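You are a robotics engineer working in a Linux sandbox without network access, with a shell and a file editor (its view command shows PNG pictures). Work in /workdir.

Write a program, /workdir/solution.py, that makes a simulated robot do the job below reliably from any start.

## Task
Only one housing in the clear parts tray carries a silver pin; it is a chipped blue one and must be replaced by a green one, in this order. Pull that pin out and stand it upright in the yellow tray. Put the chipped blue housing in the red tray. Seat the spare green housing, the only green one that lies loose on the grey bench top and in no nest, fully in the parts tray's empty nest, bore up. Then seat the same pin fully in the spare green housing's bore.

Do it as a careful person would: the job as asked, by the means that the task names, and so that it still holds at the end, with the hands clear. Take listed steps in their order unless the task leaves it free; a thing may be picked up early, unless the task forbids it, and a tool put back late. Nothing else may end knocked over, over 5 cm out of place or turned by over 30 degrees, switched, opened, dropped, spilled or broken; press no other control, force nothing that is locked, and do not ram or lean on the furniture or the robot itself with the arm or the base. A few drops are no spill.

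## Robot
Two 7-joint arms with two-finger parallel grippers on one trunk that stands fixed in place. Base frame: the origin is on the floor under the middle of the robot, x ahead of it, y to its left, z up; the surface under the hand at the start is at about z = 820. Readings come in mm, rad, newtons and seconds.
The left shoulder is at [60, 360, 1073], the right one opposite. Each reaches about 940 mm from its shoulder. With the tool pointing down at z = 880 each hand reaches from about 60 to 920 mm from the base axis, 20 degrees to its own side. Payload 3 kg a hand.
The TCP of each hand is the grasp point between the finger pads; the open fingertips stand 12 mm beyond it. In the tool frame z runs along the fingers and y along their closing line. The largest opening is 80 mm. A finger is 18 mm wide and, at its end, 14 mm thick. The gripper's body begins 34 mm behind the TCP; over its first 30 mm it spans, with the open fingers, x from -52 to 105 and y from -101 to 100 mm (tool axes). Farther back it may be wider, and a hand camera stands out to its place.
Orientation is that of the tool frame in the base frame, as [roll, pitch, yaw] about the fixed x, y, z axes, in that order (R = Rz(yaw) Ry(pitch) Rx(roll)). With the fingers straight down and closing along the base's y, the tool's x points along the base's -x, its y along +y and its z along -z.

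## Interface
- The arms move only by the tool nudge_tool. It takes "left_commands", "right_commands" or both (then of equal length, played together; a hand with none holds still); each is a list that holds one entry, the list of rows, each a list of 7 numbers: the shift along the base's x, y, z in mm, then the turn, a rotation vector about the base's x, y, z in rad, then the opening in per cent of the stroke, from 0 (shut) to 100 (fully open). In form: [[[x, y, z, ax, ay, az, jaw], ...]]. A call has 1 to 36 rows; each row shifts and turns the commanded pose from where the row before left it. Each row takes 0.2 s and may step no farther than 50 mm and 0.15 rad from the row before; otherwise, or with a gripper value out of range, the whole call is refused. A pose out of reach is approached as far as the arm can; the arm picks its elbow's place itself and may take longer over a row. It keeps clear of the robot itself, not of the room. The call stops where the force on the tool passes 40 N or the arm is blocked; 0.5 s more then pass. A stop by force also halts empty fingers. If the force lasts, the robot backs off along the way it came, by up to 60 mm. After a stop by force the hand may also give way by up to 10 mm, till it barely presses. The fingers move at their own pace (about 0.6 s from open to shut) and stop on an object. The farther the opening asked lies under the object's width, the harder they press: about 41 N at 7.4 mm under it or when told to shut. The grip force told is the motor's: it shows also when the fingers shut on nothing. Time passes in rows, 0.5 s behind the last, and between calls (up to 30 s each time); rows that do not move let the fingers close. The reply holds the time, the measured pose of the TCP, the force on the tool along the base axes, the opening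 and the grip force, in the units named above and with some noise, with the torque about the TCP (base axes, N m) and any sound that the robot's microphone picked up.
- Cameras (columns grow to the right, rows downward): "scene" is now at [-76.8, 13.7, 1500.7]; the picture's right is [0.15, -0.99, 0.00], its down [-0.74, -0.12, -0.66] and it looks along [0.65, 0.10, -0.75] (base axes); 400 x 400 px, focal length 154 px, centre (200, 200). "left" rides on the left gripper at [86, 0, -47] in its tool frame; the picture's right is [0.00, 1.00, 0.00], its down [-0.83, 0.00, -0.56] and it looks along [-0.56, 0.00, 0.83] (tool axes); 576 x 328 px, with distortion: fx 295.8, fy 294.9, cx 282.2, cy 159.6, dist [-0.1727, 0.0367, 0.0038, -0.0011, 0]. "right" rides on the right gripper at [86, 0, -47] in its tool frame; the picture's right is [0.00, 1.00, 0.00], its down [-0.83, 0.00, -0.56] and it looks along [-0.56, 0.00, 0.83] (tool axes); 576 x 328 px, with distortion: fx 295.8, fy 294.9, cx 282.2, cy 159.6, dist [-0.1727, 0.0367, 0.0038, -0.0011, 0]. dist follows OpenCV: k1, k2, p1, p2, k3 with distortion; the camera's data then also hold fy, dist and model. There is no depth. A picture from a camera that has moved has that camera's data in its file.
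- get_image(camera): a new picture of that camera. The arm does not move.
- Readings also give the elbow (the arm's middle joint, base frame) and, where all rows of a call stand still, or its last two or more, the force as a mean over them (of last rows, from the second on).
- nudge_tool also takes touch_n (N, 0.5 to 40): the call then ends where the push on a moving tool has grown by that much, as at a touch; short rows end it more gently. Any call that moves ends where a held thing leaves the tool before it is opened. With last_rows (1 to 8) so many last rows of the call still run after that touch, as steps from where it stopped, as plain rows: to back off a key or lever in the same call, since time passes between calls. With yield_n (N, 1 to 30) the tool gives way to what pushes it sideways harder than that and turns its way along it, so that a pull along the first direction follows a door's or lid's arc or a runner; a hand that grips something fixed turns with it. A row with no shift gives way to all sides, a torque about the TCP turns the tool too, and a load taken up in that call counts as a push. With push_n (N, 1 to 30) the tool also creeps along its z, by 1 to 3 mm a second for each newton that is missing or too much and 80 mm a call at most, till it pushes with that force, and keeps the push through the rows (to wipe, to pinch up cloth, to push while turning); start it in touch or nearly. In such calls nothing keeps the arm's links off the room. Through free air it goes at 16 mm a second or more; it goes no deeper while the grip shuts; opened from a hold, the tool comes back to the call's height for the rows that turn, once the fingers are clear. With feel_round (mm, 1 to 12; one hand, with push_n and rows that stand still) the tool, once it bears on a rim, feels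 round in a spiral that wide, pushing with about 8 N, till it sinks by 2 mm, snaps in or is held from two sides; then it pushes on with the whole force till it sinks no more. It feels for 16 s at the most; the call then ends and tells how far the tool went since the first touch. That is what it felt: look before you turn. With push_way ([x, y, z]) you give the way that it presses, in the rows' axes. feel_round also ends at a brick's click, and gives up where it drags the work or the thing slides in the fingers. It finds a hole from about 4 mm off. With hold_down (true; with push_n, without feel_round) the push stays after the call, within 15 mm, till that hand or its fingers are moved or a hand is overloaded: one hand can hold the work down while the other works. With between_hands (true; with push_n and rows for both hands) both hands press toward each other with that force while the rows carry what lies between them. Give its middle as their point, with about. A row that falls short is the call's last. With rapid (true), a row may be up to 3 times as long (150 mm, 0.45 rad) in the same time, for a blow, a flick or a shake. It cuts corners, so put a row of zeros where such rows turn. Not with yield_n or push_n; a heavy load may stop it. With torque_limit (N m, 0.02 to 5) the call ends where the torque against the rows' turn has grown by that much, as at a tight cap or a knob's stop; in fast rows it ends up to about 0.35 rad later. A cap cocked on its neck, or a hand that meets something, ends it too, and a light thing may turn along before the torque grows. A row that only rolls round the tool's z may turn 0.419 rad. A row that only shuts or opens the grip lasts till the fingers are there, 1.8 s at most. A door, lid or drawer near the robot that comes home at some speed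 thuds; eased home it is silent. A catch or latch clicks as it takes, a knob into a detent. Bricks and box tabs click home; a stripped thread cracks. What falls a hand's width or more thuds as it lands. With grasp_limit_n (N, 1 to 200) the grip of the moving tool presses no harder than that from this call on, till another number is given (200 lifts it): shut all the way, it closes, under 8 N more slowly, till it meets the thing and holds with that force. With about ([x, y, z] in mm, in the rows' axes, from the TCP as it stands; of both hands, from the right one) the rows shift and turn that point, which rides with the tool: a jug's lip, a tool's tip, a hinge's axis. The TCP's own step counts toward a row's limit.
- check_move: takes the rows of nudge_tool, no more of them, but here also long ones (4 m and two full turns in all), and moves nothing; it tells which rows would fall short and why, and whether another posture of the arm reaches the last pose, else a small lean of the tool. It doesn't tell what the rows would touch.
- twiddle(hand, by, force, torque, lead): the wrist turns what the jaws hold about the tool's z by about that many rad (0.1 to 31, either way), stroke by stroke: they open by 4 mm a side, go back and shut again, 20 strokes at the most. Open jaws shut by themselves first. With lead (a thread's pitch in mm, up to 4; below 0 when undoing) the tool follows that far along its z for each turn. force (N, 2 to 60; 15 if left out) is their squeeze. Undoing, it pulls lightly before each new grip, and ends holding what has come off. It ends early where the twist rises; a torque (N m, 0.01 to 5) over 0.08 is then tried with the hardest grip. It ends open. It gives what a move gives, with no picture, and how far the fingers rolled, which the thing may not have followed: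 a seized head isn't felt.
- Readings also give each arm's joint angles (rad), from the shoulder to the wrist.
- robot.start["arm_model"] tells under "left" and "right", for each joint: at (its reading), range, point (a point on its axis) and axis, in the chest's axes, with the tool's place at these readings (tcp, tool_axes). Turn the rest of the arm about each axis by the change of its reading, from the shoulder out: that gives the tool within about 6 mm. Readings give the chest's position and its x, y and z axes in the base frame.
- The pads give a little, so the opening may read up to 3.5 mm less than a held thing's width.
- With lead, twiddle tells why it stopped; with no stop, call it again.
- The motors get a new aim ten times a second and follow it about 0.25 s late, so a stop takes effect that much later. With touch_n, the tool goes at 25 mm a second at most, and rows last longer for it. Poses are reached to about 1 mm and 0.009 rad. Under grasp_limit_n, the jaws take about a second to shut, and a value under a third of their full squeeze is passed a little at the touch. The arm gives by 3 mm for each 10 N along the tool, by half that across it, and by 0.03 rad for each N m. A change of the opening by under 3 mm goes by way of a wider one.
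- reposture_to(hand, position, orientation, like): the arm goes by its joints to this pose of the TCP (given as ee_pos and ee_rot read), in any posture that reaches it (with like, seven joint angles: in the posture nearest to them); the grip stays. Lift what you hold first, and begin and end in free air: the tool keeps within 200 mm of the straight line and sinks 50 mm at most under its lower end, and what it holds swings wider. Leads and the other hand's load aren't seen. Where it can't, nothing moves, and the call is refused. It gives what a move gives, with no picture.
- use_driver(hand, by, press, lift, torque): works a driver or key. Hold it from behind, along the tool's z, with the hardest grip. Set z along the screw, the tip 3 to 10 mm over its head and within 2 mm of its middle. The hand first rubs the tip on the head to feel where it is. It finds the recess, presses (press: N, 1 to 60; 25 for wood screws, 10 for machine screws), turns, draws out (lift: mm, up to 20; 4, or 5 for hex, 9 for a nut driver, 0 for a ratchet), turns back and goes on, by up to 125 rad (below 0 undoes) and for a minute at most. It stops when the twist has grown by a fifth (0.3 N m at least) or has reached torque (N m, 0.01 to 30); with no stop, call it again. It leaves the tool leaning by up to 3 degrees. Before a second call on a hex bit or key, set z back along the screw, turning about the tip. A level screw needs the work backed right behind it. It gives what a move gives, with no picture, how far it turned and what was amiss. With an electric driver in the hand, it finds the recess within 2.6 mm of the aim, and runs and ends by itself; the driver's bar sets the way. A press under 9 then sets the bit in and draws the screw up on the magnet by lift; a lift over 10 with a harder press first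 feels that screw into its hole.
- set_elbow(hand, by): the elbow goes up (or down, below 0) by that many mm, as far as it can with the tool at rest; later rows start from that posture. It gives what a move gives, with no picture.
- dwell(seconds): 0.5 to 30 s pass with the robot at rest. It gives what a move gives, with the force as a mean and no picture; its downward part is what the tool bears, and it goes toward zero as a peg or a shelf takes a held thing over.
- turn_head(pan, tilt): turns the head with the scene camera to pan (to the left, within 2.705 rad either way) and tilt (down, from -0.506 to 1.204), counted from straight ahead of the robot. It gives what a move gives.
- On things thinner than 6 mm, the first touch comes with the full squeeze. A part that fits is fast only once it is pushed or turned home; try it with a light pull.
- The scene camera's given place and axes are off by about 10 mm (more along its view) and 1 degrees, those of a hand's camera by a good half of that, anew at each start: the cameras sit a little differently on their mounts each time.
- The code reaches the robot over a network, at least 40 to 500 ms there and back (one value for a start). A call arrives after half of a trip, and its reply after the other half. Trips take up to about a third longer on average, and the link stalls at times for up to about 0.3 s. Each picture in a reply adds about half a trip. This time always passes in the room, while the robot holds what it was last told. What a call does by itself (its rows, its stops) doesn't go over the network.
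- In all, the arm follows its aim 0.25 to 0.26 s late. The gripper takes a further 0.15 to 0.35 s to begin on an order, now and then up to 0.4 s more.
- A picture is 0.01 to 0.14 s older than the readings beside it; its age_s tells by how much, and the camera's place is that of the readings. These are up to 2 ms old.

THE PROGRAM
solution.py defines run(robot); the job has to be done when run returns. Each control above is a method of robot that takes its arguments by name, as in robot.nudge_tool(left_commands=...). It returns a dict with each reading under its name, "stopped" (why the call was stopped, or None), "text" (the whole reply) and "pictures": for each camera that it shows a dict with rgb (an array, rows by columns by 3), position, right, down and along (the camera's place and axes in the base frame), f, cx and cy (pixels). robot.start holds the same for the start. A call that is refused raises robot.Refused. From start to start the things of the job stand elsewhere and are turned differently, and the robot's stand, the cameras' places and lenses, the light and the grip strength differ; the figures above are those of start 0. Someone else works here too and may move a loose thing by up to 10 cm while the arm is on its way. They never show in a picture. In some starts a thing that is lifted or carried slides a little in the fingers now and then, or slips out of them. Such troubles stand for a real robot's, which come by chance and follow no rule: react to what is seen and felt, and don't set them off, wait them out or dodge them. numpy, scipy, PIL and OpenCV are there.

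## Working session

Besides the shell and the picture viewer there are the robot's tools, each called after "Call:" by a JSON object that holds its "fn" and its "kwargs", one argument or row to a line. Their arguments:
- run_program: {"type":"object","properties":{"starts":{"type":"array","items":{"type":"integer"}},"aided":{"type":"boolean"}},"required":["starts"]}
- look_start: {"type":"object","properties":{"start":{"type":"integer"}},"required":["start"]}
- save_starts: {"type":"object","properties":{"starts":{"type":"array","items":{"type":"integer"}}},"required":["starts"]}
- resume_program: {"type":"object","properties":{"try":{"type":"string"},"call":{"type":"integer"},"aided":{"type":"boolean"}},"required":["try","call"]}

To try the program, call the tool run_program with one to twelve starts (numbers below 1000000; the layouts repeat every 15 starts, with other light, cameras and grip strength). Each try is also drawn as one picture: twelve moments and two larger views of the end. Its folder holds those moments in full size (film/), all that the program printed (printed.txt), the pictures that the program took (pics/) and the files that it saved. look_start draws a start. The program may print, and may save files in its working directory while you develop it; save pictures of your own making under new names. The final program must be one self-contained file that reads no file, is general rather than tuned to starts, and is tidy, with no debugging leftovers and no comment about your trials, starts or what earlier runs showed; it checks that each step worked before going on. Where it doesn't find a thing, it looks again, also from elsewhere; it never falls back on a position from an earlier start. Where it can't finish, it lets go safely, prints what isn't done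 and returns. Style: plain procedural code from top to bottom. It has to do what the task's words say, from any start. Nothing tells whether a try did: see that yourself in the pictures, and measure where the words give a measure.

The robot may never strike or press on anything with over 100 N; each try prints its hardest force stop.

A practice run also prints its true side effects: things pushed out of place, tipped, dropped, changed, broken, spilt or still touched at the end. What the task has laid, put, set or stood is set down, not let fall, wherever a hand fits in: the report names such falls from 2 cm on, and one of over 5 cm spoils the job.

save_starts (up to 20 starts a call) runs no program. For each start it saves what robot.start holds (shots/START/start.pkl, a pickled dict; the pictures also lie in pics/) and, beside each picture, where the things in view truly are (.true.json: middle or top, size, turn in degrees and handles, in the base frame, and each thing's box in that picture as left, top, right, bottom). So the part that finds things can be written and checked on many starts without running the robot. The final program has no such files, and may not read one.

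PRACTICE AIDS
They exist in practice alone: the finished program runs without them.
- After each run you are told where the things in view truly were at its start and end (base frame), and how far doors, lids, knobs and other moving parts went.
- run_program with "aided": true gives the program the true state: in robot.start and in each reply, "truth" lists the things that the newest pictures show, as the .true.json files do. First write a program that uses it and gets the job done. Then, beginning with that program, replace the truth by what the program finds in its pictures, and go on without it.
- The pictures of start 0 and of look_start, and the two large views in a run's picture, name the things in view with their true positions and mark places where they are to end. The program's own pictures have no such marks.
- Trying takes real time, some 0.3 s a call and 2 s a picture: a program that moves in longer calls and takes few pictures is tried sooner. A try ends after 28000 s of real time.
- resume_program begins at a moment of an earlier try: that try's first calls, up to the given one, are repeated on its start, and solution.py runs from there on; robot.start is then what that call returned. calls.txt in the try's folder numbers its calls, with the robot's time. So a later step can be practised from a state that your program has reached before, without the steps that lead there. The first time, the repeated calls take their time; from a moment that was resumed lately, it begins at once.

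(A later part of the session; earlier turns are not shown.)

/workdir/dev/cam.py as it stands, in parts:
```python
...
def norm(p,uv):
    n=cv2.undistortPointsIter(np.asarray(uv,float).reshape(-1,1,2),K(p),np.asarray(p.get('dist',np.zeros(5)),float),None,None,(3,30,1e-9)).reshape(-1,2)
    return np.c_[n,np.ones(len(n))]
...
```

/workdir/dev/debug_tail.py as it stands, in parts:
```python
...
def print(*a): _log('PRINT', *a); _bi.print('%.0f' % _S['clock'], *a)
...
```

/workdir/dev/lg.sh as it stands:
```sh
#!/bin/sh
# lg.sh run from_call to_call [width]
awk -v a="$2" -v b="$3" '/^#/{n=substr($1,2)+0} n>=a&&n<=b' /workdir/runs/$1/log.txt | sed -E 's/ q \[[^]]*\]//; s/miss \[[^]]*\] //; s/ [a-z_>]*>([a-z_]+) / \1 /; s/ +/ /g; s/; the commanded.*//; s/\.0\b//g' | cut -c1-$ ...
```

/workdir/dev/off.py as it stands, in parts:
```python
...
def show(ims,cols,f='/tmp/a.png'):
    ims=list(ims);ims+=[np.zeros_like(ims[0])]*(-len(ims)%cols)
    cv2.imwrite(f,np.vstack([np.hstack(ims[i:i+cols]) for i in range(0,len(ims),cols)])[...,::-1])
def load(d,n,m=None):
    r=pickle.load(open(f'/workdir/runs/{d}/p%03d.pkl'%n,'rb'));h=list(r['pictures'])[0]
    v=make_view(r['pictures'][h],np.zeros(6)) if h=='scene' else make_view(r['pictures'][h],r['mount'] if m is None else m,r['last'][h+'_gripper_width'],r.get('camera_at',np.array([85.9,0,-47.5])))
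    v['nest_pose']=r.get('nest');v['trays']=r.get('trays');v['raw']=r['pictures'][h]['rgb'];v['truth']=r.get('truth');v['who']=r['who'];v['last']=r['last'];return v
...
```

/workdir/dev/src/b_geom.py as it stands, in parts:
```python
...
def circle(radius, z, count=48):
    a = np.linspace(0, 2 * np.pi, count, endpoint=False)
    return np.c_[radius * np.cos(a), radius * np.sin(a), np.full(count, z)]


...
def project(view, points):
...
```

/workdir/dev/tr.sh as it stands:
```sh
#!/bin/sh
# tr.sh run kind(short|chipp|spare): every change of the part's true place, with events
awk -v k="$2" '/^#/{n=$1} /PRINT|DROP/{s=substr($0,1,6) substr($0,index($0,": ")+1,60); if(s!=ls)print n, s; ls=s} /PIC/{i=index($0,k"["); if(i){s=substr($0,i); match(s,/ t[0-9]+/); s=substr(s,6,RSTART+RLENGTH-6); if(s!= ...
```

```bash
cd /workdir/dev; ./lg.sh 019_start48 316 381 150 | sed -E 's/short\[[^t]*t[0-9]+ //; s/chipp\[[^t]*t[0-9]+ //' | grep -E "PIC|TOUCH|set_jaw|shut_on|lower|PRINT"; grep -n -i "drop\|fall\|fell" ../runs/019_start48/calls.txt | head -3; grep -o "heard[^]]*" ../runs/019_start48/log.txt | sort | uniq -c; grep -n "heard" ../runs/019_start48/log.txt | cut -c1-60
```

```text
#316 638.3 set_jaw r 2 [ 336.5 -172.9 841.1] h-40.3 l-9.8 F [0.1, 1.7, -0.3] w 57.3 
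#317 639.8 shut_on r 4 [ 335.4 -171.9 869.4] h-40.3 l-9.8 F [-0.7, -0.2, 0.2] w 57.3 
#319 PIC 73 look_in_hand spare[326, -161, 893] y-133 t170
#321 PIC 74 look_in_hand spare[331, -169, 893] y-133 t109
#323 648.8 set_on_bench r 19 [ 325. -160.4 851.7] h-42.8 l59.9 F [0.4, 0.5, -0.2] w 57.3 14 (right hand): TOUCH
#324 650.2 set_jaw r 2 [ 325. -160.4 851.6] h-42.9 l59.9 F [-0.1, 0.9, -0.5] w 79.2 
#327 PIC 75 look_down_on spare[331, -162, 842] y-135 t103
#329 PIC 76 look_down_on spare[331, -162, 842] y-135 t103
#334 675.4 set_jaw r 2 [ 335. -166.8 844.8] h-47 l-25.8 F [-0.1, -1.1, 0.2] w 39.9 
#335 676.9 shut_on r 4 [ 333.7 -168. 874.3] h-46.8 l-25.5 F [0.5, -0.6, -0.4] w 39.9 
#337 PIC 77 look_in_hand spare[321, -158, 900] y-133 t80
#339 PIC 78 look_in_hand spare[328, -161, 888] y-133 t19
#341 686.1 set_on_bench r 19 [ 325.1 -160.3 851.1] h-43.1 l58.8 F [1, 0.6, -0.4] w 39.9 14 (right hand): TOUCH
#342 687.6 set_jaw r 2 [ 325.2 -160.3 851. ] h-43.1 l58.8 F [0, 0.6, -0.5] w 61.6 
#345 PIC 79 look_down_on spare[322, -157, 830] y-137 t0
#347 PIC 80 look_down_on spare[322, -157, 830] y-137 t0
#351 PIC 81 look_again spare[322, -157, 830] y-137 t0
#354 PIC 82 look_again spare[322, -157, 830] y-137 t0
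#360 723 set_jaw r 2 [ 322.1 -157.3 842.4] h153.1 l29 F [0.2, 0.4, -0.7] w 39.8 
#361 724.5 shut_on r 4 [ 322. -157.9 871.9] h152.8 l28.8 F [-0.5, -0.1, 0.1] w 39.8 
#364 PIC 83 look_down_on spare[827, -85, 974] y89 t0
#365 PIC 84 look_in_hand spare[827, -85, 974] y89 t0
#366 741.9 lower r 4 [873.8 -69.1 928.8] h19.8 l29.7 F [-1.1, -0.6, -0.5] w 39.8 
#367 PIC 85 look_in_hand spare[874, -69, 916] y90 t1
#370 PIC 86 look_in_hand spare[871, -71, 905] y90 t1
#375 749.2 press_down r 5 [870.2 -70.9 909.6] h20.3 l29.5 F [0.4, -0.6, 0.5] w 39.8 4 (right hand): TOUCH
#376 PIC 87 look_in_hand spare[870, -71, 897] y90 t0
#377 750.8 set_jaw r 2 [870.2 -70.9 909.6] h20.3 l29.5 F [0.3, -0.5, -0.6] w 61.8 
#379 PIC 88 let_go spare[870, -71, 897] y90 t0
#381 PIC 89 look_down_on spare[870, -71, 897] y90 t0
      1 heard: thud'
39:#23 51.0 nd_pin_in_yellow_tray>find_tray>look_down_on r 2
```

```bash
cd /workdir/dev; for s in 43 44 45 46; do echo == $s; ./tr.sh 019_start$s short | grep -v "DROP [bg]\|housing" | head -24; done
```

```text
== 43
#4 p1 look_over_bench [871, 129, 911] y-90.0 t0
#19 DROP pDROP pin
#23 PRINT  the pin slipped out of the fingers
#25 p7 look_down_on [632, 153, 837] y-52.0 t90
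#97 p37 look_down_on [402, -77, 844] y53.0 t0
#119 p44 let_go [589, 144, 848] y55.0 t0
#245 DROP pDROP pin
#249 PRINT  the pin slipped out of the fingers
#251 p85 look_down_on [605, 118, 837] y164.0 t90
#331 p119 look_down_on [399, 25, 833] y-54.0 t90
#349 PRINT  the pin slipped out of the fingers
#351 p123 look_down_on [408, 94, 833] y-7.0 t90
#427 PRINT  the fingers did not shut on the pin
#499 PRINT  the pin was not found
#659 PRINT  the fingers did not shut on the pin
#757 p311 look_down_on [399, 29, 844] y26.0 t0
#778 PRINT  the pin slipped out of the fingers
#780 p317 look_down_on [395, 37, 844] y15.0 t0
#875 p358 let_go [871, 130, 911] y43.0 t0
#878 PRINT PRINT The job is done.
== 44
#4 p1 look_over_bench [871, 79, 911] y-90.0 t0
#19 DROP pDROP pin
#23 PRINT  the pin slipped out of the fingers
#25 p7 look_down_on [830, 85, 914] y-94.0 t0
#51 p16 let_go [590, 95, 848] y-125.0 t0
#120 p37 look_down_on [590, 96, 848] y-125.0 t0
#143 p43 look_down_on [590, 95, 848] y-125.0 t0
#180 DROP pDROP pin
#184 PRINT  the pin slipped out of the fingers
#186 p56 look_down_on [751, 295, 893] y-29.0 t90
#244 PRINT  the pin was not found
#327 PRINT  the fingers did not shut on the pin
#396 PRINT  the pin was not found
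#787 PRINT  the fingers did not shut on the pin
#851 PRINT  the pin was not found
#1109 PRINT  the fingers did not shut on the pin
#1173 PRINT  the pin was not found
#1190 PRINT  stopped in row 7 (left hand): the arm was blocked; the comm
#1191 PRINT  stopped in row 2 (left hand): the arm was blocked; the comm
#1263 PRINT  the pin was not found
== 45
#4 p1 look_over_bench [871, 129, 911] y-90.0 t0
#21 DROP pDROP pin
#25 PRINT  the pin slipped out of the fingers
#27 p7 look_down_on [621, 228, 832] y122.0 t90
#33 PRINT  the pin is out of reach
#34 PRINT  standing the pin in the yellow tray; putting the chipped ho
== 46
#4 p1 look_over_bench [871, 79, 911] y-90.0 t0
#19 DROP pDROP pin
#23 PRINT  the pin slipped out of the fingers
#25 p7 look_down_on [761, 92, 931] y-100.0 t0
#110 PRINT  the fingers did not shut on the pin
#187 PRINT  the pin was not found
#267 PRINT  the pin is out of reach
#268 PRINT  standing the pin in the yellow tray; putting the chipped ho
```

```bash
cd /workdir/dev; python3 - <<'E'
exec(open('off.py').read())
ims=[]
for d,ns in (('019_start43',[7,9,123,125]),('019_start46',[7,8]),('019_start48',[92,94]),('019_start45',[9]),('019_start44',[56])):
    for n in ns:
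        v=load(d,n);im=v['raw'].copy();t=[t for t in v['truth'] if t['name'].startswith('short')]
        if t:
            u=project(v,np.array(t[0]['centre'],float));cv2.circle(im,tuple(u.round().astype(int)),45,(255,0,0),1)
        cv2.putText(im,'%s p%d'%(d[-2:],n),(5,20),0,.7,(255,0,255),2);ims.append(im)
show(ims,2)
E
./lg.sh 019_start43 23 70 200 | grep matches; echo; ./lg.sh 019_start43 349 425 200 | grep matches
```

```text
 matches pin ['0.48 [630.7 151.4 836.3] t93', '0.31 [562.7 220.3 877.7] t119', '0.24 [544.7 214.3 846.8] t22']
 matches pin ['0.41 [630.9 151.3 836.6] t93', '0.12 [636.5 140.4 843.5] t106']
 matches pin ['0.42 [631.1 151.3 836.5] t93', '0.12 [638.7 141.9 842.4] t91']
 matches pin ['0.18 [548.3 216.8 859.8] t105', '0.17 [567.7 216.1 861.1] t101']
 matches pin ['0.46 [630.5 151.2 837.5] t94', '0.24 [567.5 214.3 872.5] t124', '0.19 [530.3 217.5 857.8] t20']
 matches pin ['0.47 [630. 151.5 835.9] t93', '0.26 [863.7 120.6 929.8] t22', '0.21 [644. 250. 848.6] t23']
 matches pin ['0.29 [303.1 41.4 855.9] t27', '0.18 [308.5 50.4 841.9] t105']
 matches pin ['0.21 [287.1 48. 827.8] t90', '0.16 [304.8 32.4 830.2] t90']
 matches pin ['0.42 [755.6 28.3 915.9] t21', '0.35 [758.8 101. 904.1] t109', '0.33 [764. 22.5 905. ] t83']
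 matches pin ['0.19 [770.5 3.8 896.8] t89', '0.18 [774.4 -14.5 914.2] t3']
 matches pin ['0.29 [771.8 146.9 899. ] t93']

 matches pin ['0.18 [419.6 90. 835.2] t91']
 matches pin ['0.37 [403.6 92.5 834.4] t96', '0.18 [ 565.5 -101.8 840.4] t5', '0.16 [555.5 -90.8 854.4] t1']
 matches pin ['0.30 [404. 93.5 837.7] t91']
 matches pin ['0.32 [404. 93.3 836.3] t90', '0.11 [419.1 91.3 830.2] t88', '0.08 [394.6 91.6 839.4] t104']
 matches pin ['0.32 [ 561.9 -141.7 861.9] t24', '0.12 [402.2 47.7 848.3] t18']
 matches pin ['0.26 [ 590.1 -133.3 842.9] t4']
 matches pin ['0.28 [411.1 89.2 839.2] t104', '0.26 [ 587.5 -115. 851.5] t21', '0.25 [417.7 87.6 845.7] t62']
 matches pin ['0.41 [757.2 29. 913.9] t21', '0.37 [739.5 77.5 916.2] t67', '0.34 [759.1 100.5 904.5] t109']
 matches pin ['0.34 [769. -12.8 900.2] t100', '0.25 [767.4 67.4 923.3] t102', '0.19 [768.1 9.5 914.9] t118']
 matches pin ['0.32 [769.7 -12.7 897.2] t91', '0.21 [771.9 67.6 902.4] t75', '0.20 [766.5 9.5 915.5] t88']
 matches pin ['0.30 [768.6 65.5 899.6] t90', '0.23 [768.9 83. 899.1] t95']
 matches pin ['0.22 [768.3 86.6 903. ] t94', '0.16 [745.5 49.8 908.9] t115']
 matches pin ['0.30 [772. 111.5 901.5] t77', '0.23 [766.5 89.5 915.7] t91']
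 matches pin []
 matches pin []
 matches pin ['0.48 [ 605.2 -122.6 848.4] t20', '0.29 [870. 127.8 927.8] t1', '0.23 [642. 240.2 844.2] t26']
 matches pin ['0.25 [ 594. -130.2 867.1] t24']
 matches pin ['0.25 [870. 148.6 903.9] t103', '0.24 [874.1 132.9 923.3] t21', '0.22 [870.4 84.1 897.2] t91']
```

View /tmp/a.png

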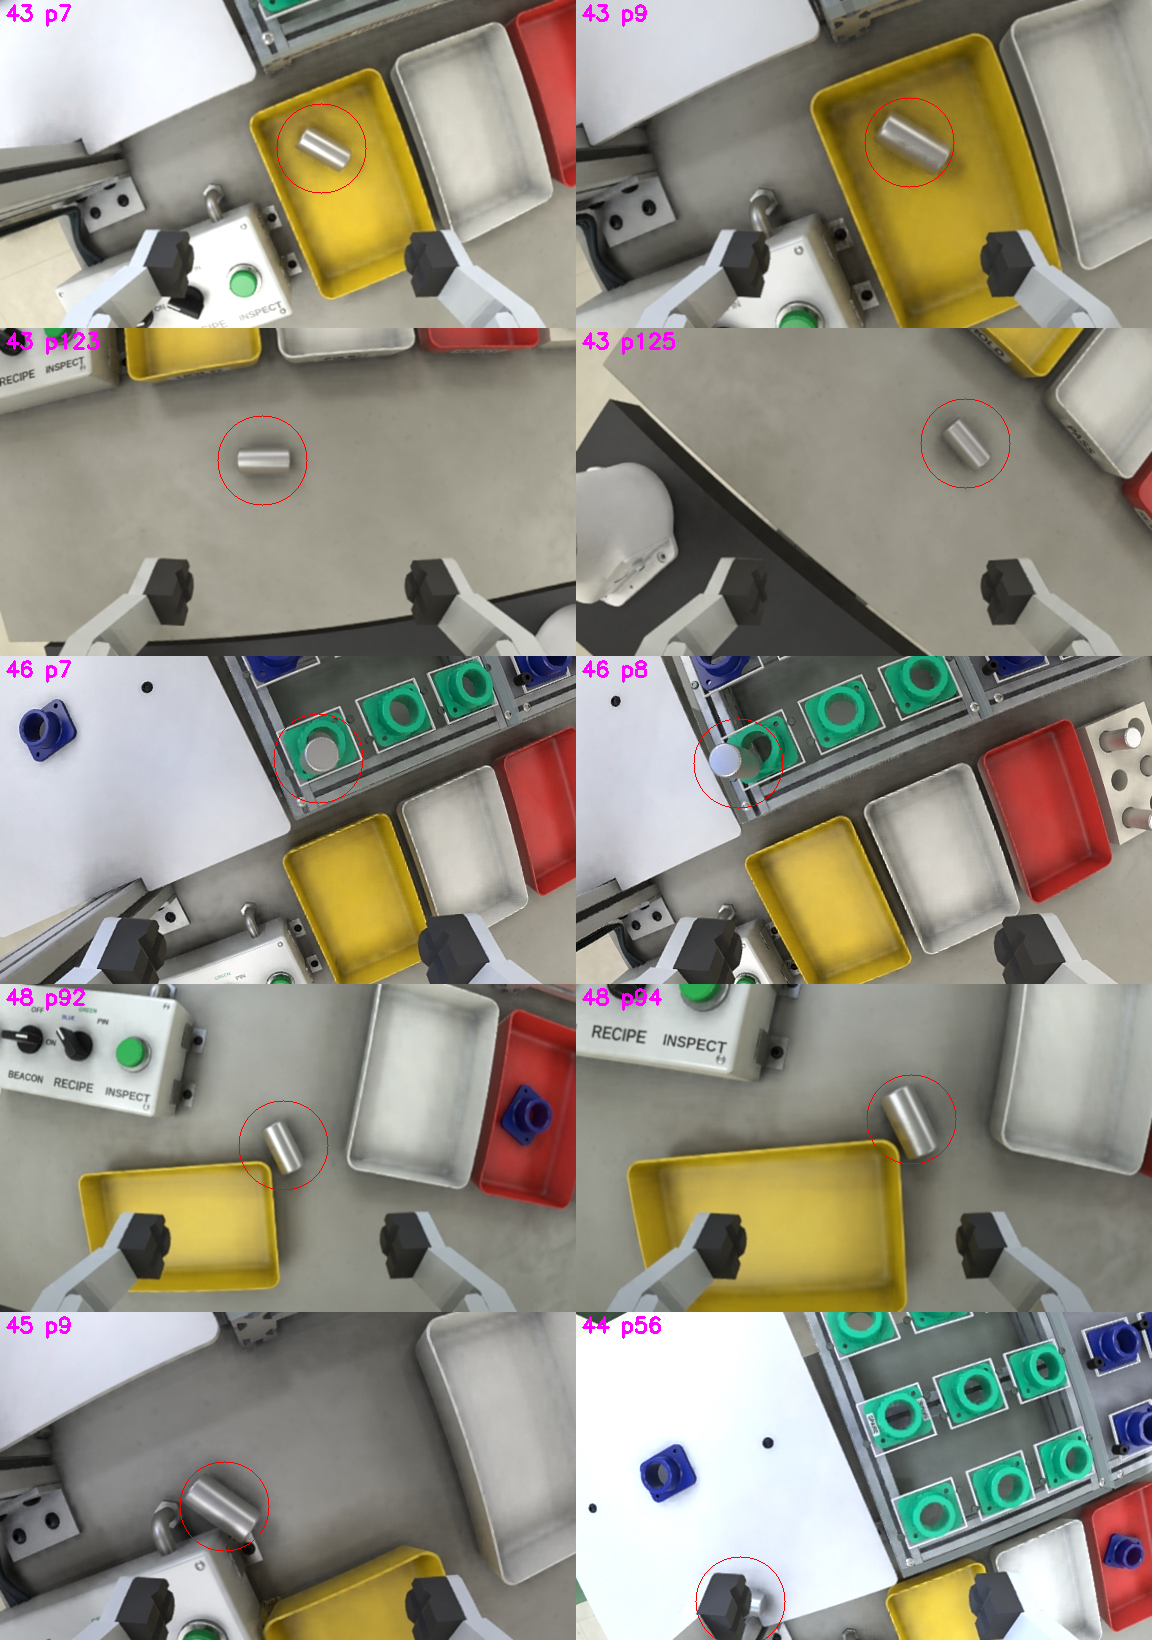

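```bash
cd /workdir/runs; for d in 008_start10 008_start9 010_start0 010_start1 010_start4; do echo == $d; grep -B3 -m1 "slipped" $d/log.txt | sed -E 's/ q \[[^]]*\]//; s/miss \[[^]]*\] //; s/ [a-z_>]*>([a-z_]+) / \1 /; s/ +/ /g' | cut -c1-130; grep -A12 -m1 slipped $d/log.txt | grep -m1 PIC | cut -c1-200 | sed -E 's/.*PIC [0-9]+ [a-z_>]* //'; done; cd ../dev; python3 - <<'E'
exec(open('off.py').read())
d='019_start43';L=[]
for n in list(range(7,37))+list(range(123,215)):
    r=pickle.load(open(f'/workdir/runs/{d}/p%03d.pkl'%n,'rb'));h=list(r['pictures'])[0]
    L.append((n,np.array(r['pictures'][h]['position']),np.array(r['pictures'][h]['right'])))
for n,p,a in L:
    if n<37:
        m=[k for k,q,b in L if k>100 and np.linalg.norm(p-q)<6 and a@b>0.999]
        if m:print(n,p.round(),m)
E
```

```text
== 008_start10
#66 122.4 set_jaw l 2 [281.5 219.9 841.4] h-170.5 l28.8 F [0.4, 0.1, 0.0] w 40.1 
#67 124.1 move l 4 [281.1 218.8 871.2] h-169.6 l29.0 F [0.1, -0.4, -1.3] w 40.1 
#68 126.2 travel l 36 [330.2 187. 951.5] h-169.4 l29.2 F [1.8, -0.7, 0.2] w 0.0 7 (left hand): the held thing left the tool; 
PRINT seating the spare housing in the nest: the spare housing slipped out of the fingers
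short[589, 143, 848] y-123.0 t0 chipp[594, -135, 835] y-126.0 t0 spare[275, 215, 830] y131.0 t0
== 008_start9
#100 140.0 set_jaw l 2 [593.5 43.4 864.5] h-50.1 l29.1 F [0.9, -0.5, -0.2] w 24.4 
#101 141.4 move l 4 [593.4 44.2 894.3] h-50.1 l29.0 F [0.6, 0.1, -0.6] w 24.4 
#102 143.4 travel l 11 [661.4 43.4 973.8] h-41.9 l28.3 F [0.3, -0.6, -0.8] w 0.0 7 (left hand): the held thing left the tool; 
PRINT seating the pin in the spare housing: the pin slipped out of the fingers
short[584, 30, 837] y-40.0 t90 chipp[592, -237, 835] y-120.0 t0 spare[870, 29, 897] y-90.0 t0
== 010_start0
#97 151.0 set_jaw l 2 [451.3 165.2 863.3] h-49.9 l29.2 F [-1.1, 0.3, -0.8] w 24.3 
#98 152.4 move l 4 [450.5 165.9 893.3] h-49.7 l28.8 F [0.1, -0.2, -1.2] w 24.3 
#99 154.6 travel l 9 [ 482.1 113.3 1025.8] h-32.5 l28.5 F [0.4, -1.3, -0.9] w 0.0 8 (left hand): the held thing left the tool; 
PRINT seating the pin in the spare housing: the pin slipped out of the fingers
short[398, 162, 837] y-100.0 t91 chipp[593, -136, 835] y-124.0 t0 spare[872, 129, 897] y88.0 t0
== 010_start1
#67 104.4 set_jaw l 2 [350.2 175.1 841.5] h-151.1 l29.2 F [-1.3, 0.6, 0.3] w 39.8 
#68 106.0 move l 4 [350.3 174.6 871.6] h-150.9 l29.0 F [-0.8, -0.4, -0.1] w 20.9 
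#69 107.1 travel l 36 [349.7 174.7 881.5] h-150.9 l29.2 F [-0.8, 1.4, 0.2] w 0.0 2 (left hand): the held thing left the tool; 
PRINT seating the spare housing in the nest: the spare housing slipped out of the fingers
short[588, 94, 848] y-121.0 t0 chipp[591, -188, 835] y-127.0 t0 spare[351, 174, 830] y-48.0 t0
== 010_start4
#99 122.6 set_jaw l 2 [592.4 146.8 864.6] h-49.7 l29.0 F [0.1, -0.7, 0.5] w 24.3 
#100 123.9 move l 4 [592.7 147.3 893.7] h-50.1 l29.0 F [-0.2, -0.1, -0.6] w 24.3 
#101 125.8 travel l 11 [668.3 144.4 976.4] h-38.9 l28.8 F [0.4, -1.2, -0.9] w 0.2 7 (left hand): the held thing left the tool; 
PRINT seating the pin in the spare housing: the pin slipped out of the fingers
short[517, 126, 836] y172.0 t90 chipp[594, -138, 835] y-124.0 t0 spare[871, 129, 897] y-90.0 t0
15 [ 620.  159. 1106.] [135, 183]
16 [ 574.   50. 1104.] [136, 184]
17 [ 830.  120. 1176.] [153, 167, 201]
18 [ 785.   12. 1174.] [154, 168, 202]
19 [ 339.  158. 1102.] [125, 191]
20 [ 415.   68. 1106.] [126, 192]
23 [ 632.  -71. 1104.] [137, 173, 205]
24 [ 560. -160. 1105.] [138, 174, 206]
25 [ 784.   67. 1098.] [139, 207]
26 [ 739.  -15. 1100.] [140, 208]
27 [ 784.  140. 1097.] [147, 211]
28 [ 748.   57. 1100.] [148, 212]
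29 [ 745.  147. 1100.] [149, 213]
30 [ 784.   64. 1098.] [150, 214]
31 [ 316.  368. 1106.] [151, 193]
32 [ 428.  340. 1106.] [152, 194]
33 [ 426. -104. 1106.] [187]
34 [ 324. -170. 1105.] [132, 188]
```

```bash
cd /workdir/dev; wc -l src/*; cat src/a_head.py src/b_geom.py
```

```text
   57 src/a_head.py
  244 src/b_geom.py
  207 src/c1_fit.py
   77 src/c2_map.py
  192 src/d_move.py
  215 src/e1_find.py
  206 src/e2_stray.py
  226 src/f_job.py
 1424 total
"""Replace the chipped blue housing in the parts tray by the spare green one, and move its pin over.

The nest lies at the edge of reach, so the hand works leaning, with its camera on the far side looking
straight down. Parts are measured by fitting their outlines to the hand camera's pictures, where they
lie and again in the fingers. Lengths are in mm, angles in rad, places in the base frame. A pose is a
pair (rotation matrix, position); a part's own origin is the middle of its foot.
"""
from itertools import product

import cv2
import numpy as np
from scipy.optimize import least_squares
from scipy.spatial.transform import Rotation

UP = np.array([0.0, 0.0, 1.0])
LEVEL = np.eye(3)

# The bench and the things on it.
BENCH_Z = 820.0
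OPEN_BENCH_X = (190.0, 740.0)
NEST_ABOVE_BENCH = 67.0
TRAY_HALF, TRAY_HEIGHT, TRAY_FLOOR = np.array([95.0, 62.5]), 35.0, 4.0
TRAY_WALL = [(0.0, TRAY_HEIGHT), (4.0, 24.0), (7.5, 14.0), (11.0, TRAY_FLOOR)]  # inward from the rim, height
PIN_RADIUS, PIN_LENGTH = 12.5, 48.0
PIN_REVERSED = (np.diag([1.0, -1.0, -1.0]), UP * PIN_LENGTH)
FLANGE_HALF, FLANGE_CORNER, FLANGE_TOP = (28.85, 23.85), 8.0, 5.0
BOSS_RADIUS = {"green": 20.15, "blue": 18.1}
HEIGHT = {"green": 20.0, "blue": 23.0, "pin": PIN_LENGTH}
BORE_RADIUS = (13.55, 13.1)
NEST_HALF, NEST_RIM, NEST_PLAY = (31.4, 26.4), 3.8, 5.0
HUES = {"green": (68, 92), "blue": (108, 130), "yellow": (18, 34), "red": (172, 8)}

# The station's furniture as seen from the nest: x from, x to, y from, y to, height above the bench.
PLATFORMS = [(-151, 151, -208, 46, 70.5), (-158, 160, 55, 360, 60)]
KEEP_OFF = [(-151, 151, -490, -208, 100), (0, 70, 210, 280, 85),  # the blue housings
            (-372, -260, 98, 335, 54), (-340, -292, 114, 320, 76),  # the control box and its controls
            (-366, -206, -457, -351, 62), (-380, -280, -700, -480, 75),  # the pin block and the plugs
            (-220, -145, 190, 295, 600)]  # the post
OTHER_NESTS = [(x, y, 0) for x in (-99.5, 0, 100.5) for y in (0, -80, -160) if x or y]
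WHITE_TRAY = (-281, -124, 0)
MAP_CELL, MAP_ORIGIN, MAP_SHAPE = 2.0, np.array([0.0, -900.0]), (620, 900)

# The robot.
CAMERA_AXES = Rotation.from_euler("xyz", [-34.2, 0.0, 90.0], degrees=True).as_matrix()
MOUNT_SPREAD = np.array([4.0, 4.0, 4.0, 0.008, 0.008, 0.008])
SIDE = {"left": 1, "right": -1}
SHOULDER = np.array([60.0, 360.0, 1073.0])
PARK = np.array([400.0, 540.0, 1130.0])
ELBOW_UP = [0.3, 0.3, 0.0, 2.1, 0.0, 0.5, -3.0]
LEAN = np.radians(29)
TRAVEL_Z, CARRY_Z = 975.0, 930.0
GRIP_HEIGHT = {"green": 21.5, "blue": 23.0, "pin": 40.0}
GRIP_WIDTH = {"green": 39.3, "blue": 35.5, "pin": 24.3}
TOPPLES_AT = {"green": 0.7, "blue": 0.7, "pin": 0.2}
ON_ITS_SIDE = {"green": 1.8, "blue": 1.8, "pin": np.pi / 2}
DOUBTFUL, SURE = 0.28, 0.45
MOST_TROUBLES = 24


# ---------------------------------------------------------------- geometry

def turn(rotvec):
    return cv2.Rodrigues(np.asarray(rotvec, float))[0]


def attitudes(angles):
    """Orientations for angles in degrees: the way that a part leans, how far it leans, and its turn about its axis."""
    return Rotation.from_euler("ZYZ", angles, degrees=True).as_matrix()


def unit(v):
    return v / np.maximum(np.linalg.norm(v, axis=-1, keepdims=True), 1e-9)


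def apart(a, b):
    """Distance between two places, seen from above."""
    return float(np.hypot(a[0] - b[0], a[1] - b[1]))


def at_height(place, z):
    return np.array([place[0], place[1], z], float)


def outward(heading):
    return np.array([np.cos(heading), np.sin(heading), 0.0])


def nearest_angle(angle, to, period=2 * np.pi):
    return to + (angle - to + period / 2) % period - period / 2


def yaw_of(rot):
    return float(np.arctan2(rot[1, 0], rot[0, 0]))


def tilt_of(rot):
    return float(np.arccos(np.clip(rot[2, 2], -1, 1)))


def apply(pose, points):
    return points @ pose[0].T + pose[1]


def compose(a, b):
    return a[0] @ b[0], apply(a, b[1])


def invert(pose):
    return pose[0].T, -pose[0].T @ pose[1]


def grid(*axes):
    return np.stack(np.meshgrid(*axes, indexing="ij"), -1).reshape(-1, len(axes))


def span(half, step):
    return np.linspace(-half, half, 2 * round(half / step) + 1)


def circle(radius, z, count=48):
    a = np.linspace(0, 2 * np.pi, count, endpoint=False)
    return np.c_[radius * np.cos(a), radius * np.sin(a), np.full(count, z)]


def rounded_box(half, radius, z):
    arcs = []
    for k, signs in enumerate(((1, 1), (-1, 1), (-1, -1), (1, -1))):
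        a = (k + np.linspace(0, 1, 5)) * np.pi / 2
        arcs.append(signs * (np.array(half) - radius) + radius * np.c_[np.cos(a), np.sin(a)])
    loop = np.vstack([np.vstack([arc, np.linspace(arc[-1], arcs[(k + 1) % 4][0], 14)[1:-1]])
                      for k, arc in enumerate(arcs)])
    return np.c_[loop, np.full(len(loop), z)]


def in_hull(corners, points):
    hull = cv2.convexHull(corners.astype(np.float32))[:, 0]
    side = np.roll(hull, -1, 0) - hull
    inward = np.c_[-side[:, 1], side[:, 0]]
    return (points @ inward.T >= (hull * inward).sum(1)).all(-1)


# ---------------------------------------------------------------- pictures

def white_balanced(rgb):
    pixels = rgb[::3, ::3].reshape(-1, 3)
    greyish = pixels[(pixels.min(1) > 0.68 * pixels.max(1)) & (pixels.max(1) > 60) & (pixels.max(1) < 245)]
    cast = np.median(greyish / greyish.mean(1, keepdims=True), 0) if len(greyish) else np.ones(3)
    return np.minimum(rgb / cast, 255).astype(np.float32)


def make_view(picture, mount, opening=None, camera_at=np.zeros(3)):
    """A picture with its camera's data, colour channels and, for a hand camera, the tool's pose."""
    u, _, vt = np.linalg.svd(np.column_stack([picture["right"], picture["down"], picture["along"]]))
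    axes, position = u @ vt, np.array(picture["position"], float)
    rgb = white_balanced(cv2.GaussianBlur(picture["rgb"].astype(np.float32), (0, 0), 0.7))
    red, green, blue = cv2.split(rgb)
    tool = axes @ CAMERA_AXES.T
    return {"axes": axes, "position": position, "mount": mount, "opening": opening,
            "tool": (tool, position - tool @ camera_at),
            "focal": np.array([picture["f"], picture.get("fy", picture["f"])]),
            "centre": np.array([picture["cx"], picture["cy"]]), "dist": picture.get("dist", np.zeros(5)),
            "rgb": rgb, "hsv": cv2.cvtColor(rgb.round().astype(np.uint8), cv2.COLOR_RGB2HSV),
            "green": green - red, "blue": blue - (red + green) / 2,
            "yellow": (red + green) / 2 - blue, "red": red - (green + blue) / 2,
            "pad": -rgb.mean(2), "nest": rgb.min(2)}


def eye(view):
    """The camera's pose, corrected by what is known about its mount."""
    return view["axes"] @ turn(view["mount"][3:]), view["position"] + view["axes"] @ view["mount"][:3]


def flatten(view, points):
    """Where points fall in a picture without distortion, of focal length 1."""
    axes, place = eye(view)
    q = (points - place) @ axes
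    return q[..., :2] / np.maximum(q[..., 2:], 1.0)


def project(view, points):
    q = flatten(view, points)
    x, y = q[..., 0], q[..., 1]
    k1, k2, p1, p2, k3 = view["dist"]
    r = x * x + y * y
    gain = 1 + r * (k1 + r * (k2 + r * k3))
    bent = np.stack([x * gain + 2 * p1 * x * y + p2 * (r + 2 * x * x),
                     y * gain + p1 * (r + 2 * y * y) + 2 * p2 * x * y], -1)
    return np.clip(bent * view["focal"] + view["centre"], -9999, 9999)


def sample(image, pixels):
    """The image's values at pixels given as rows x columns x 2."""
    pixels = pixels.astype(np.float32)
    return cv2.remap(image, pixels[..., 0], pixels[..., 1], cv2.INTER_LINEAR, borderMode=cv2.BORDER_REPLICATE)


def in_sight(view, points):
    """Which points lie inside the picture and not behind the fingers."""
    pixels = project(view, points)
    seen = ((pixels > 3) & (pixels < np.array(view["rgb"].shape[1::-1]) - 4)).all(-1)
    if view["opening"] is not None:
        spots = flatten(view, points)
        for profile in ([(-1, 13), (16, 13), (-1, -9), (16, -9)], [(6, -6), (20, -6), (10, -40), (30, -40)]):
            for side in (1, -1):
                finger = [(x, side * (view["opening"] / 2 + y), z) for x in (-11, 11) for y, z in profile]
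                seen &= ~in_hull(flatten(view, apply(view["tool"], np.array(finger))), spots)
    return seen


def colour_at(view, colour, points):
    """For points given as rows x columns x 3: 1 where the colour shows, -1 where not, 0 out of sight."""
    hue, saturation, value = cv2.split(view["hsv"])
    low, high = HUES[colour]
    mask = ((hue.astype(int) - low) % 180 <= (high - low) % 180) & (saturation > 100) & (value > 25)
    return sample(2 * mask.astype(np.float32) - 1, project(view, points)) * in_sight(view, points)


def plane(middle, half, step):
    """A level square of points: rows run along x, columns along y."""
    steps = span(half, step)
    return (middle + grid(steps, steps, [0.0])).reshape(len(steps), len(steps), 3)


def peaks(score, points, least, gap, most=40):
    """The points with the highest scores, best first and at least a gap apart."""
    found = []
    while score.max() > least and len(found) < most:
        found.append(points[np.unravel_index(score.argmax(), score.shape)])
        score = score * (np.linalg.norm((points - found[-1])[..., :2], axis=2) > gap)
    return found


def mean_over(image, kernel):
    return cv2.filter2D(np.float32(image), -1, np.float32(kernel / kernel.sum()), borderType=cv2.BORDER_CONSTANT)


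def patches(shown, points, least):
    """The middles of housing-sized patches, on a plane with a step of 3 mm."""
    share = mean_over(np.maximum(shown, 0), cv2.getStructuringElement(cv2.MORPH_ELLIPSE, (21, 21)))
    return peaks(cv2.GaussianBlur(share, (0, 0), 1.5), points, least, 52)


def colour_spots(view, colour, middle, half, least=0.35):
    """Places on the level of middle where a housing of the colour shows."""
    points = plane(middle, half, 3.0)
    return patches(colour_at(view, colour, points), points, least)


def edges_across(views, points, yaws):
    """For each of the yaws of half a turn: how clearly edges run across it rather than along it, from -1 to 1."""
    total, count = 0.0, 0.0
    for view in views:
        image = cv2.GaussianBlur(np.log(sample(view["rgb"], project(view, points)) + 25), (0, 0), 0.7)
        by_x, by_y = [cv2.Sobel(image, -1, *order) / 8 for order in ((0, 1), (1, 0))]
        across = np.array([np.linalg.norm(by_x * np.cos(yaw) + by_y * np.sin(yaw), axis=2) for yaw in yaws])
        along = np.roll(across, len(yaws) // 2, 0)
        seen = in_sight(view, points)
        total, count = total + seen * (across - along) / (across + along + 0.04), count + seen
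    return np.float32(total / np.maximum(count, 1))


def pin_guesses(views, floor, free):
    """The likeliest pins on the free points of the floor, a plane with a step of 1.5 mm: (place, attitudes, likeness).

    A lying pin has two ends, two flanks and stripes of light along it; a standing one shows a round top.
    """
    yaws, offsets = np.radians(np.arange(0, 180, 11.25)), plane(np.zeros(3), 33.0, 1.5)
    lying, standing = [], 0.0
    for yaw, low, high in zip(yaws, *[edges_across(views, floor + UP * z, yaws) for z in (PIN_RADIUS, PIN_LENGTH)]):
        u, v, _ = np.moveaxis(offsets @ turn(UP * yaw), -1, 0)
        ends, flanks, top = [cv2.dilate(np.maximum(edges, 0), np.ones((3, 3))) for edges in (low, -low, high)]
        signs = [mean_over(-low, (abs(u) < 19) & (abs(v) < 10))]
        for side in (1, -1):
            signs += [mean_over(ends, (abs(u - side * PIN_LENGTH / 2) < 1) & (abs(v) < 9)),
                      mean_over(flanks, (abs(v - side * PIN_RADIUS) < 1) & (abs(u) < 20))]
        lying.append(free * np.prod(np.maximum(signs, 0), 0) ** 0.2)
        standing += free * mean_over(top, (abs(abs(u) - PIN_RADIUS) < 1) & (abs(v) < 1.5)) / len(yaws)
    lying, ways = np.max(lying, 0), np.degrees(yaws[np.argmax(lying, 0)])
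    upright = attitudes([(0, 0, 0)] + [(way, 22, 0) for way in range(0, 360, 60)])
    guesses = [(at[:3], upright, at[3]) for at in peaks(standing, np.dstack([floor, standing]), 0.4, 15, 3)]
    for at in peaks(lying, np.dstack([floor, lying, ways]), 0.3, 15, 4):
        guesses.append((at[:3], attitudes(grid(at[4] + span(5, 5), 90 + span(30, 15), [0])), at[3]))
    return guesses


def on_open_bench(points):
    return (points[..., 0] > OPEN_BENCH_X[0]) & (points[..., 0] < OPEN_BENCH_X[1])


def tray_in_view(view, colour, middle, half):
    """The middle and the yaw of the coloured tray, or None."""
    points = plane(at_height(middle, BENCH_Z + TRAY_HEIGHT), half, 3.0)
    shown = colour_at(view, colour, points) * on_open_bench(points)
    offsets = plane(np.zeros(3), 117.0, 3.0)
    best = (0.0, None, None)
    for yaw in np.radians(np.arange(0, 180, 3)):
        inside = (np.abs(offsets @ turn(UP * yaw))[..., :2] < TRAY_HALF).all(-1)
        score = cv2.GaussianBlur(mean_over(shown, inside), (0, 0), 1.0)
        if score.max() > best[0]:
            best = (score.max(), points[np.unravel_index(score.argmax(), score.shape)], yaw)
    return (at_height(best[1], BENCH_Z + TRAY_FLOOR), best[2]) if best[0] > 0.3 else None
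```

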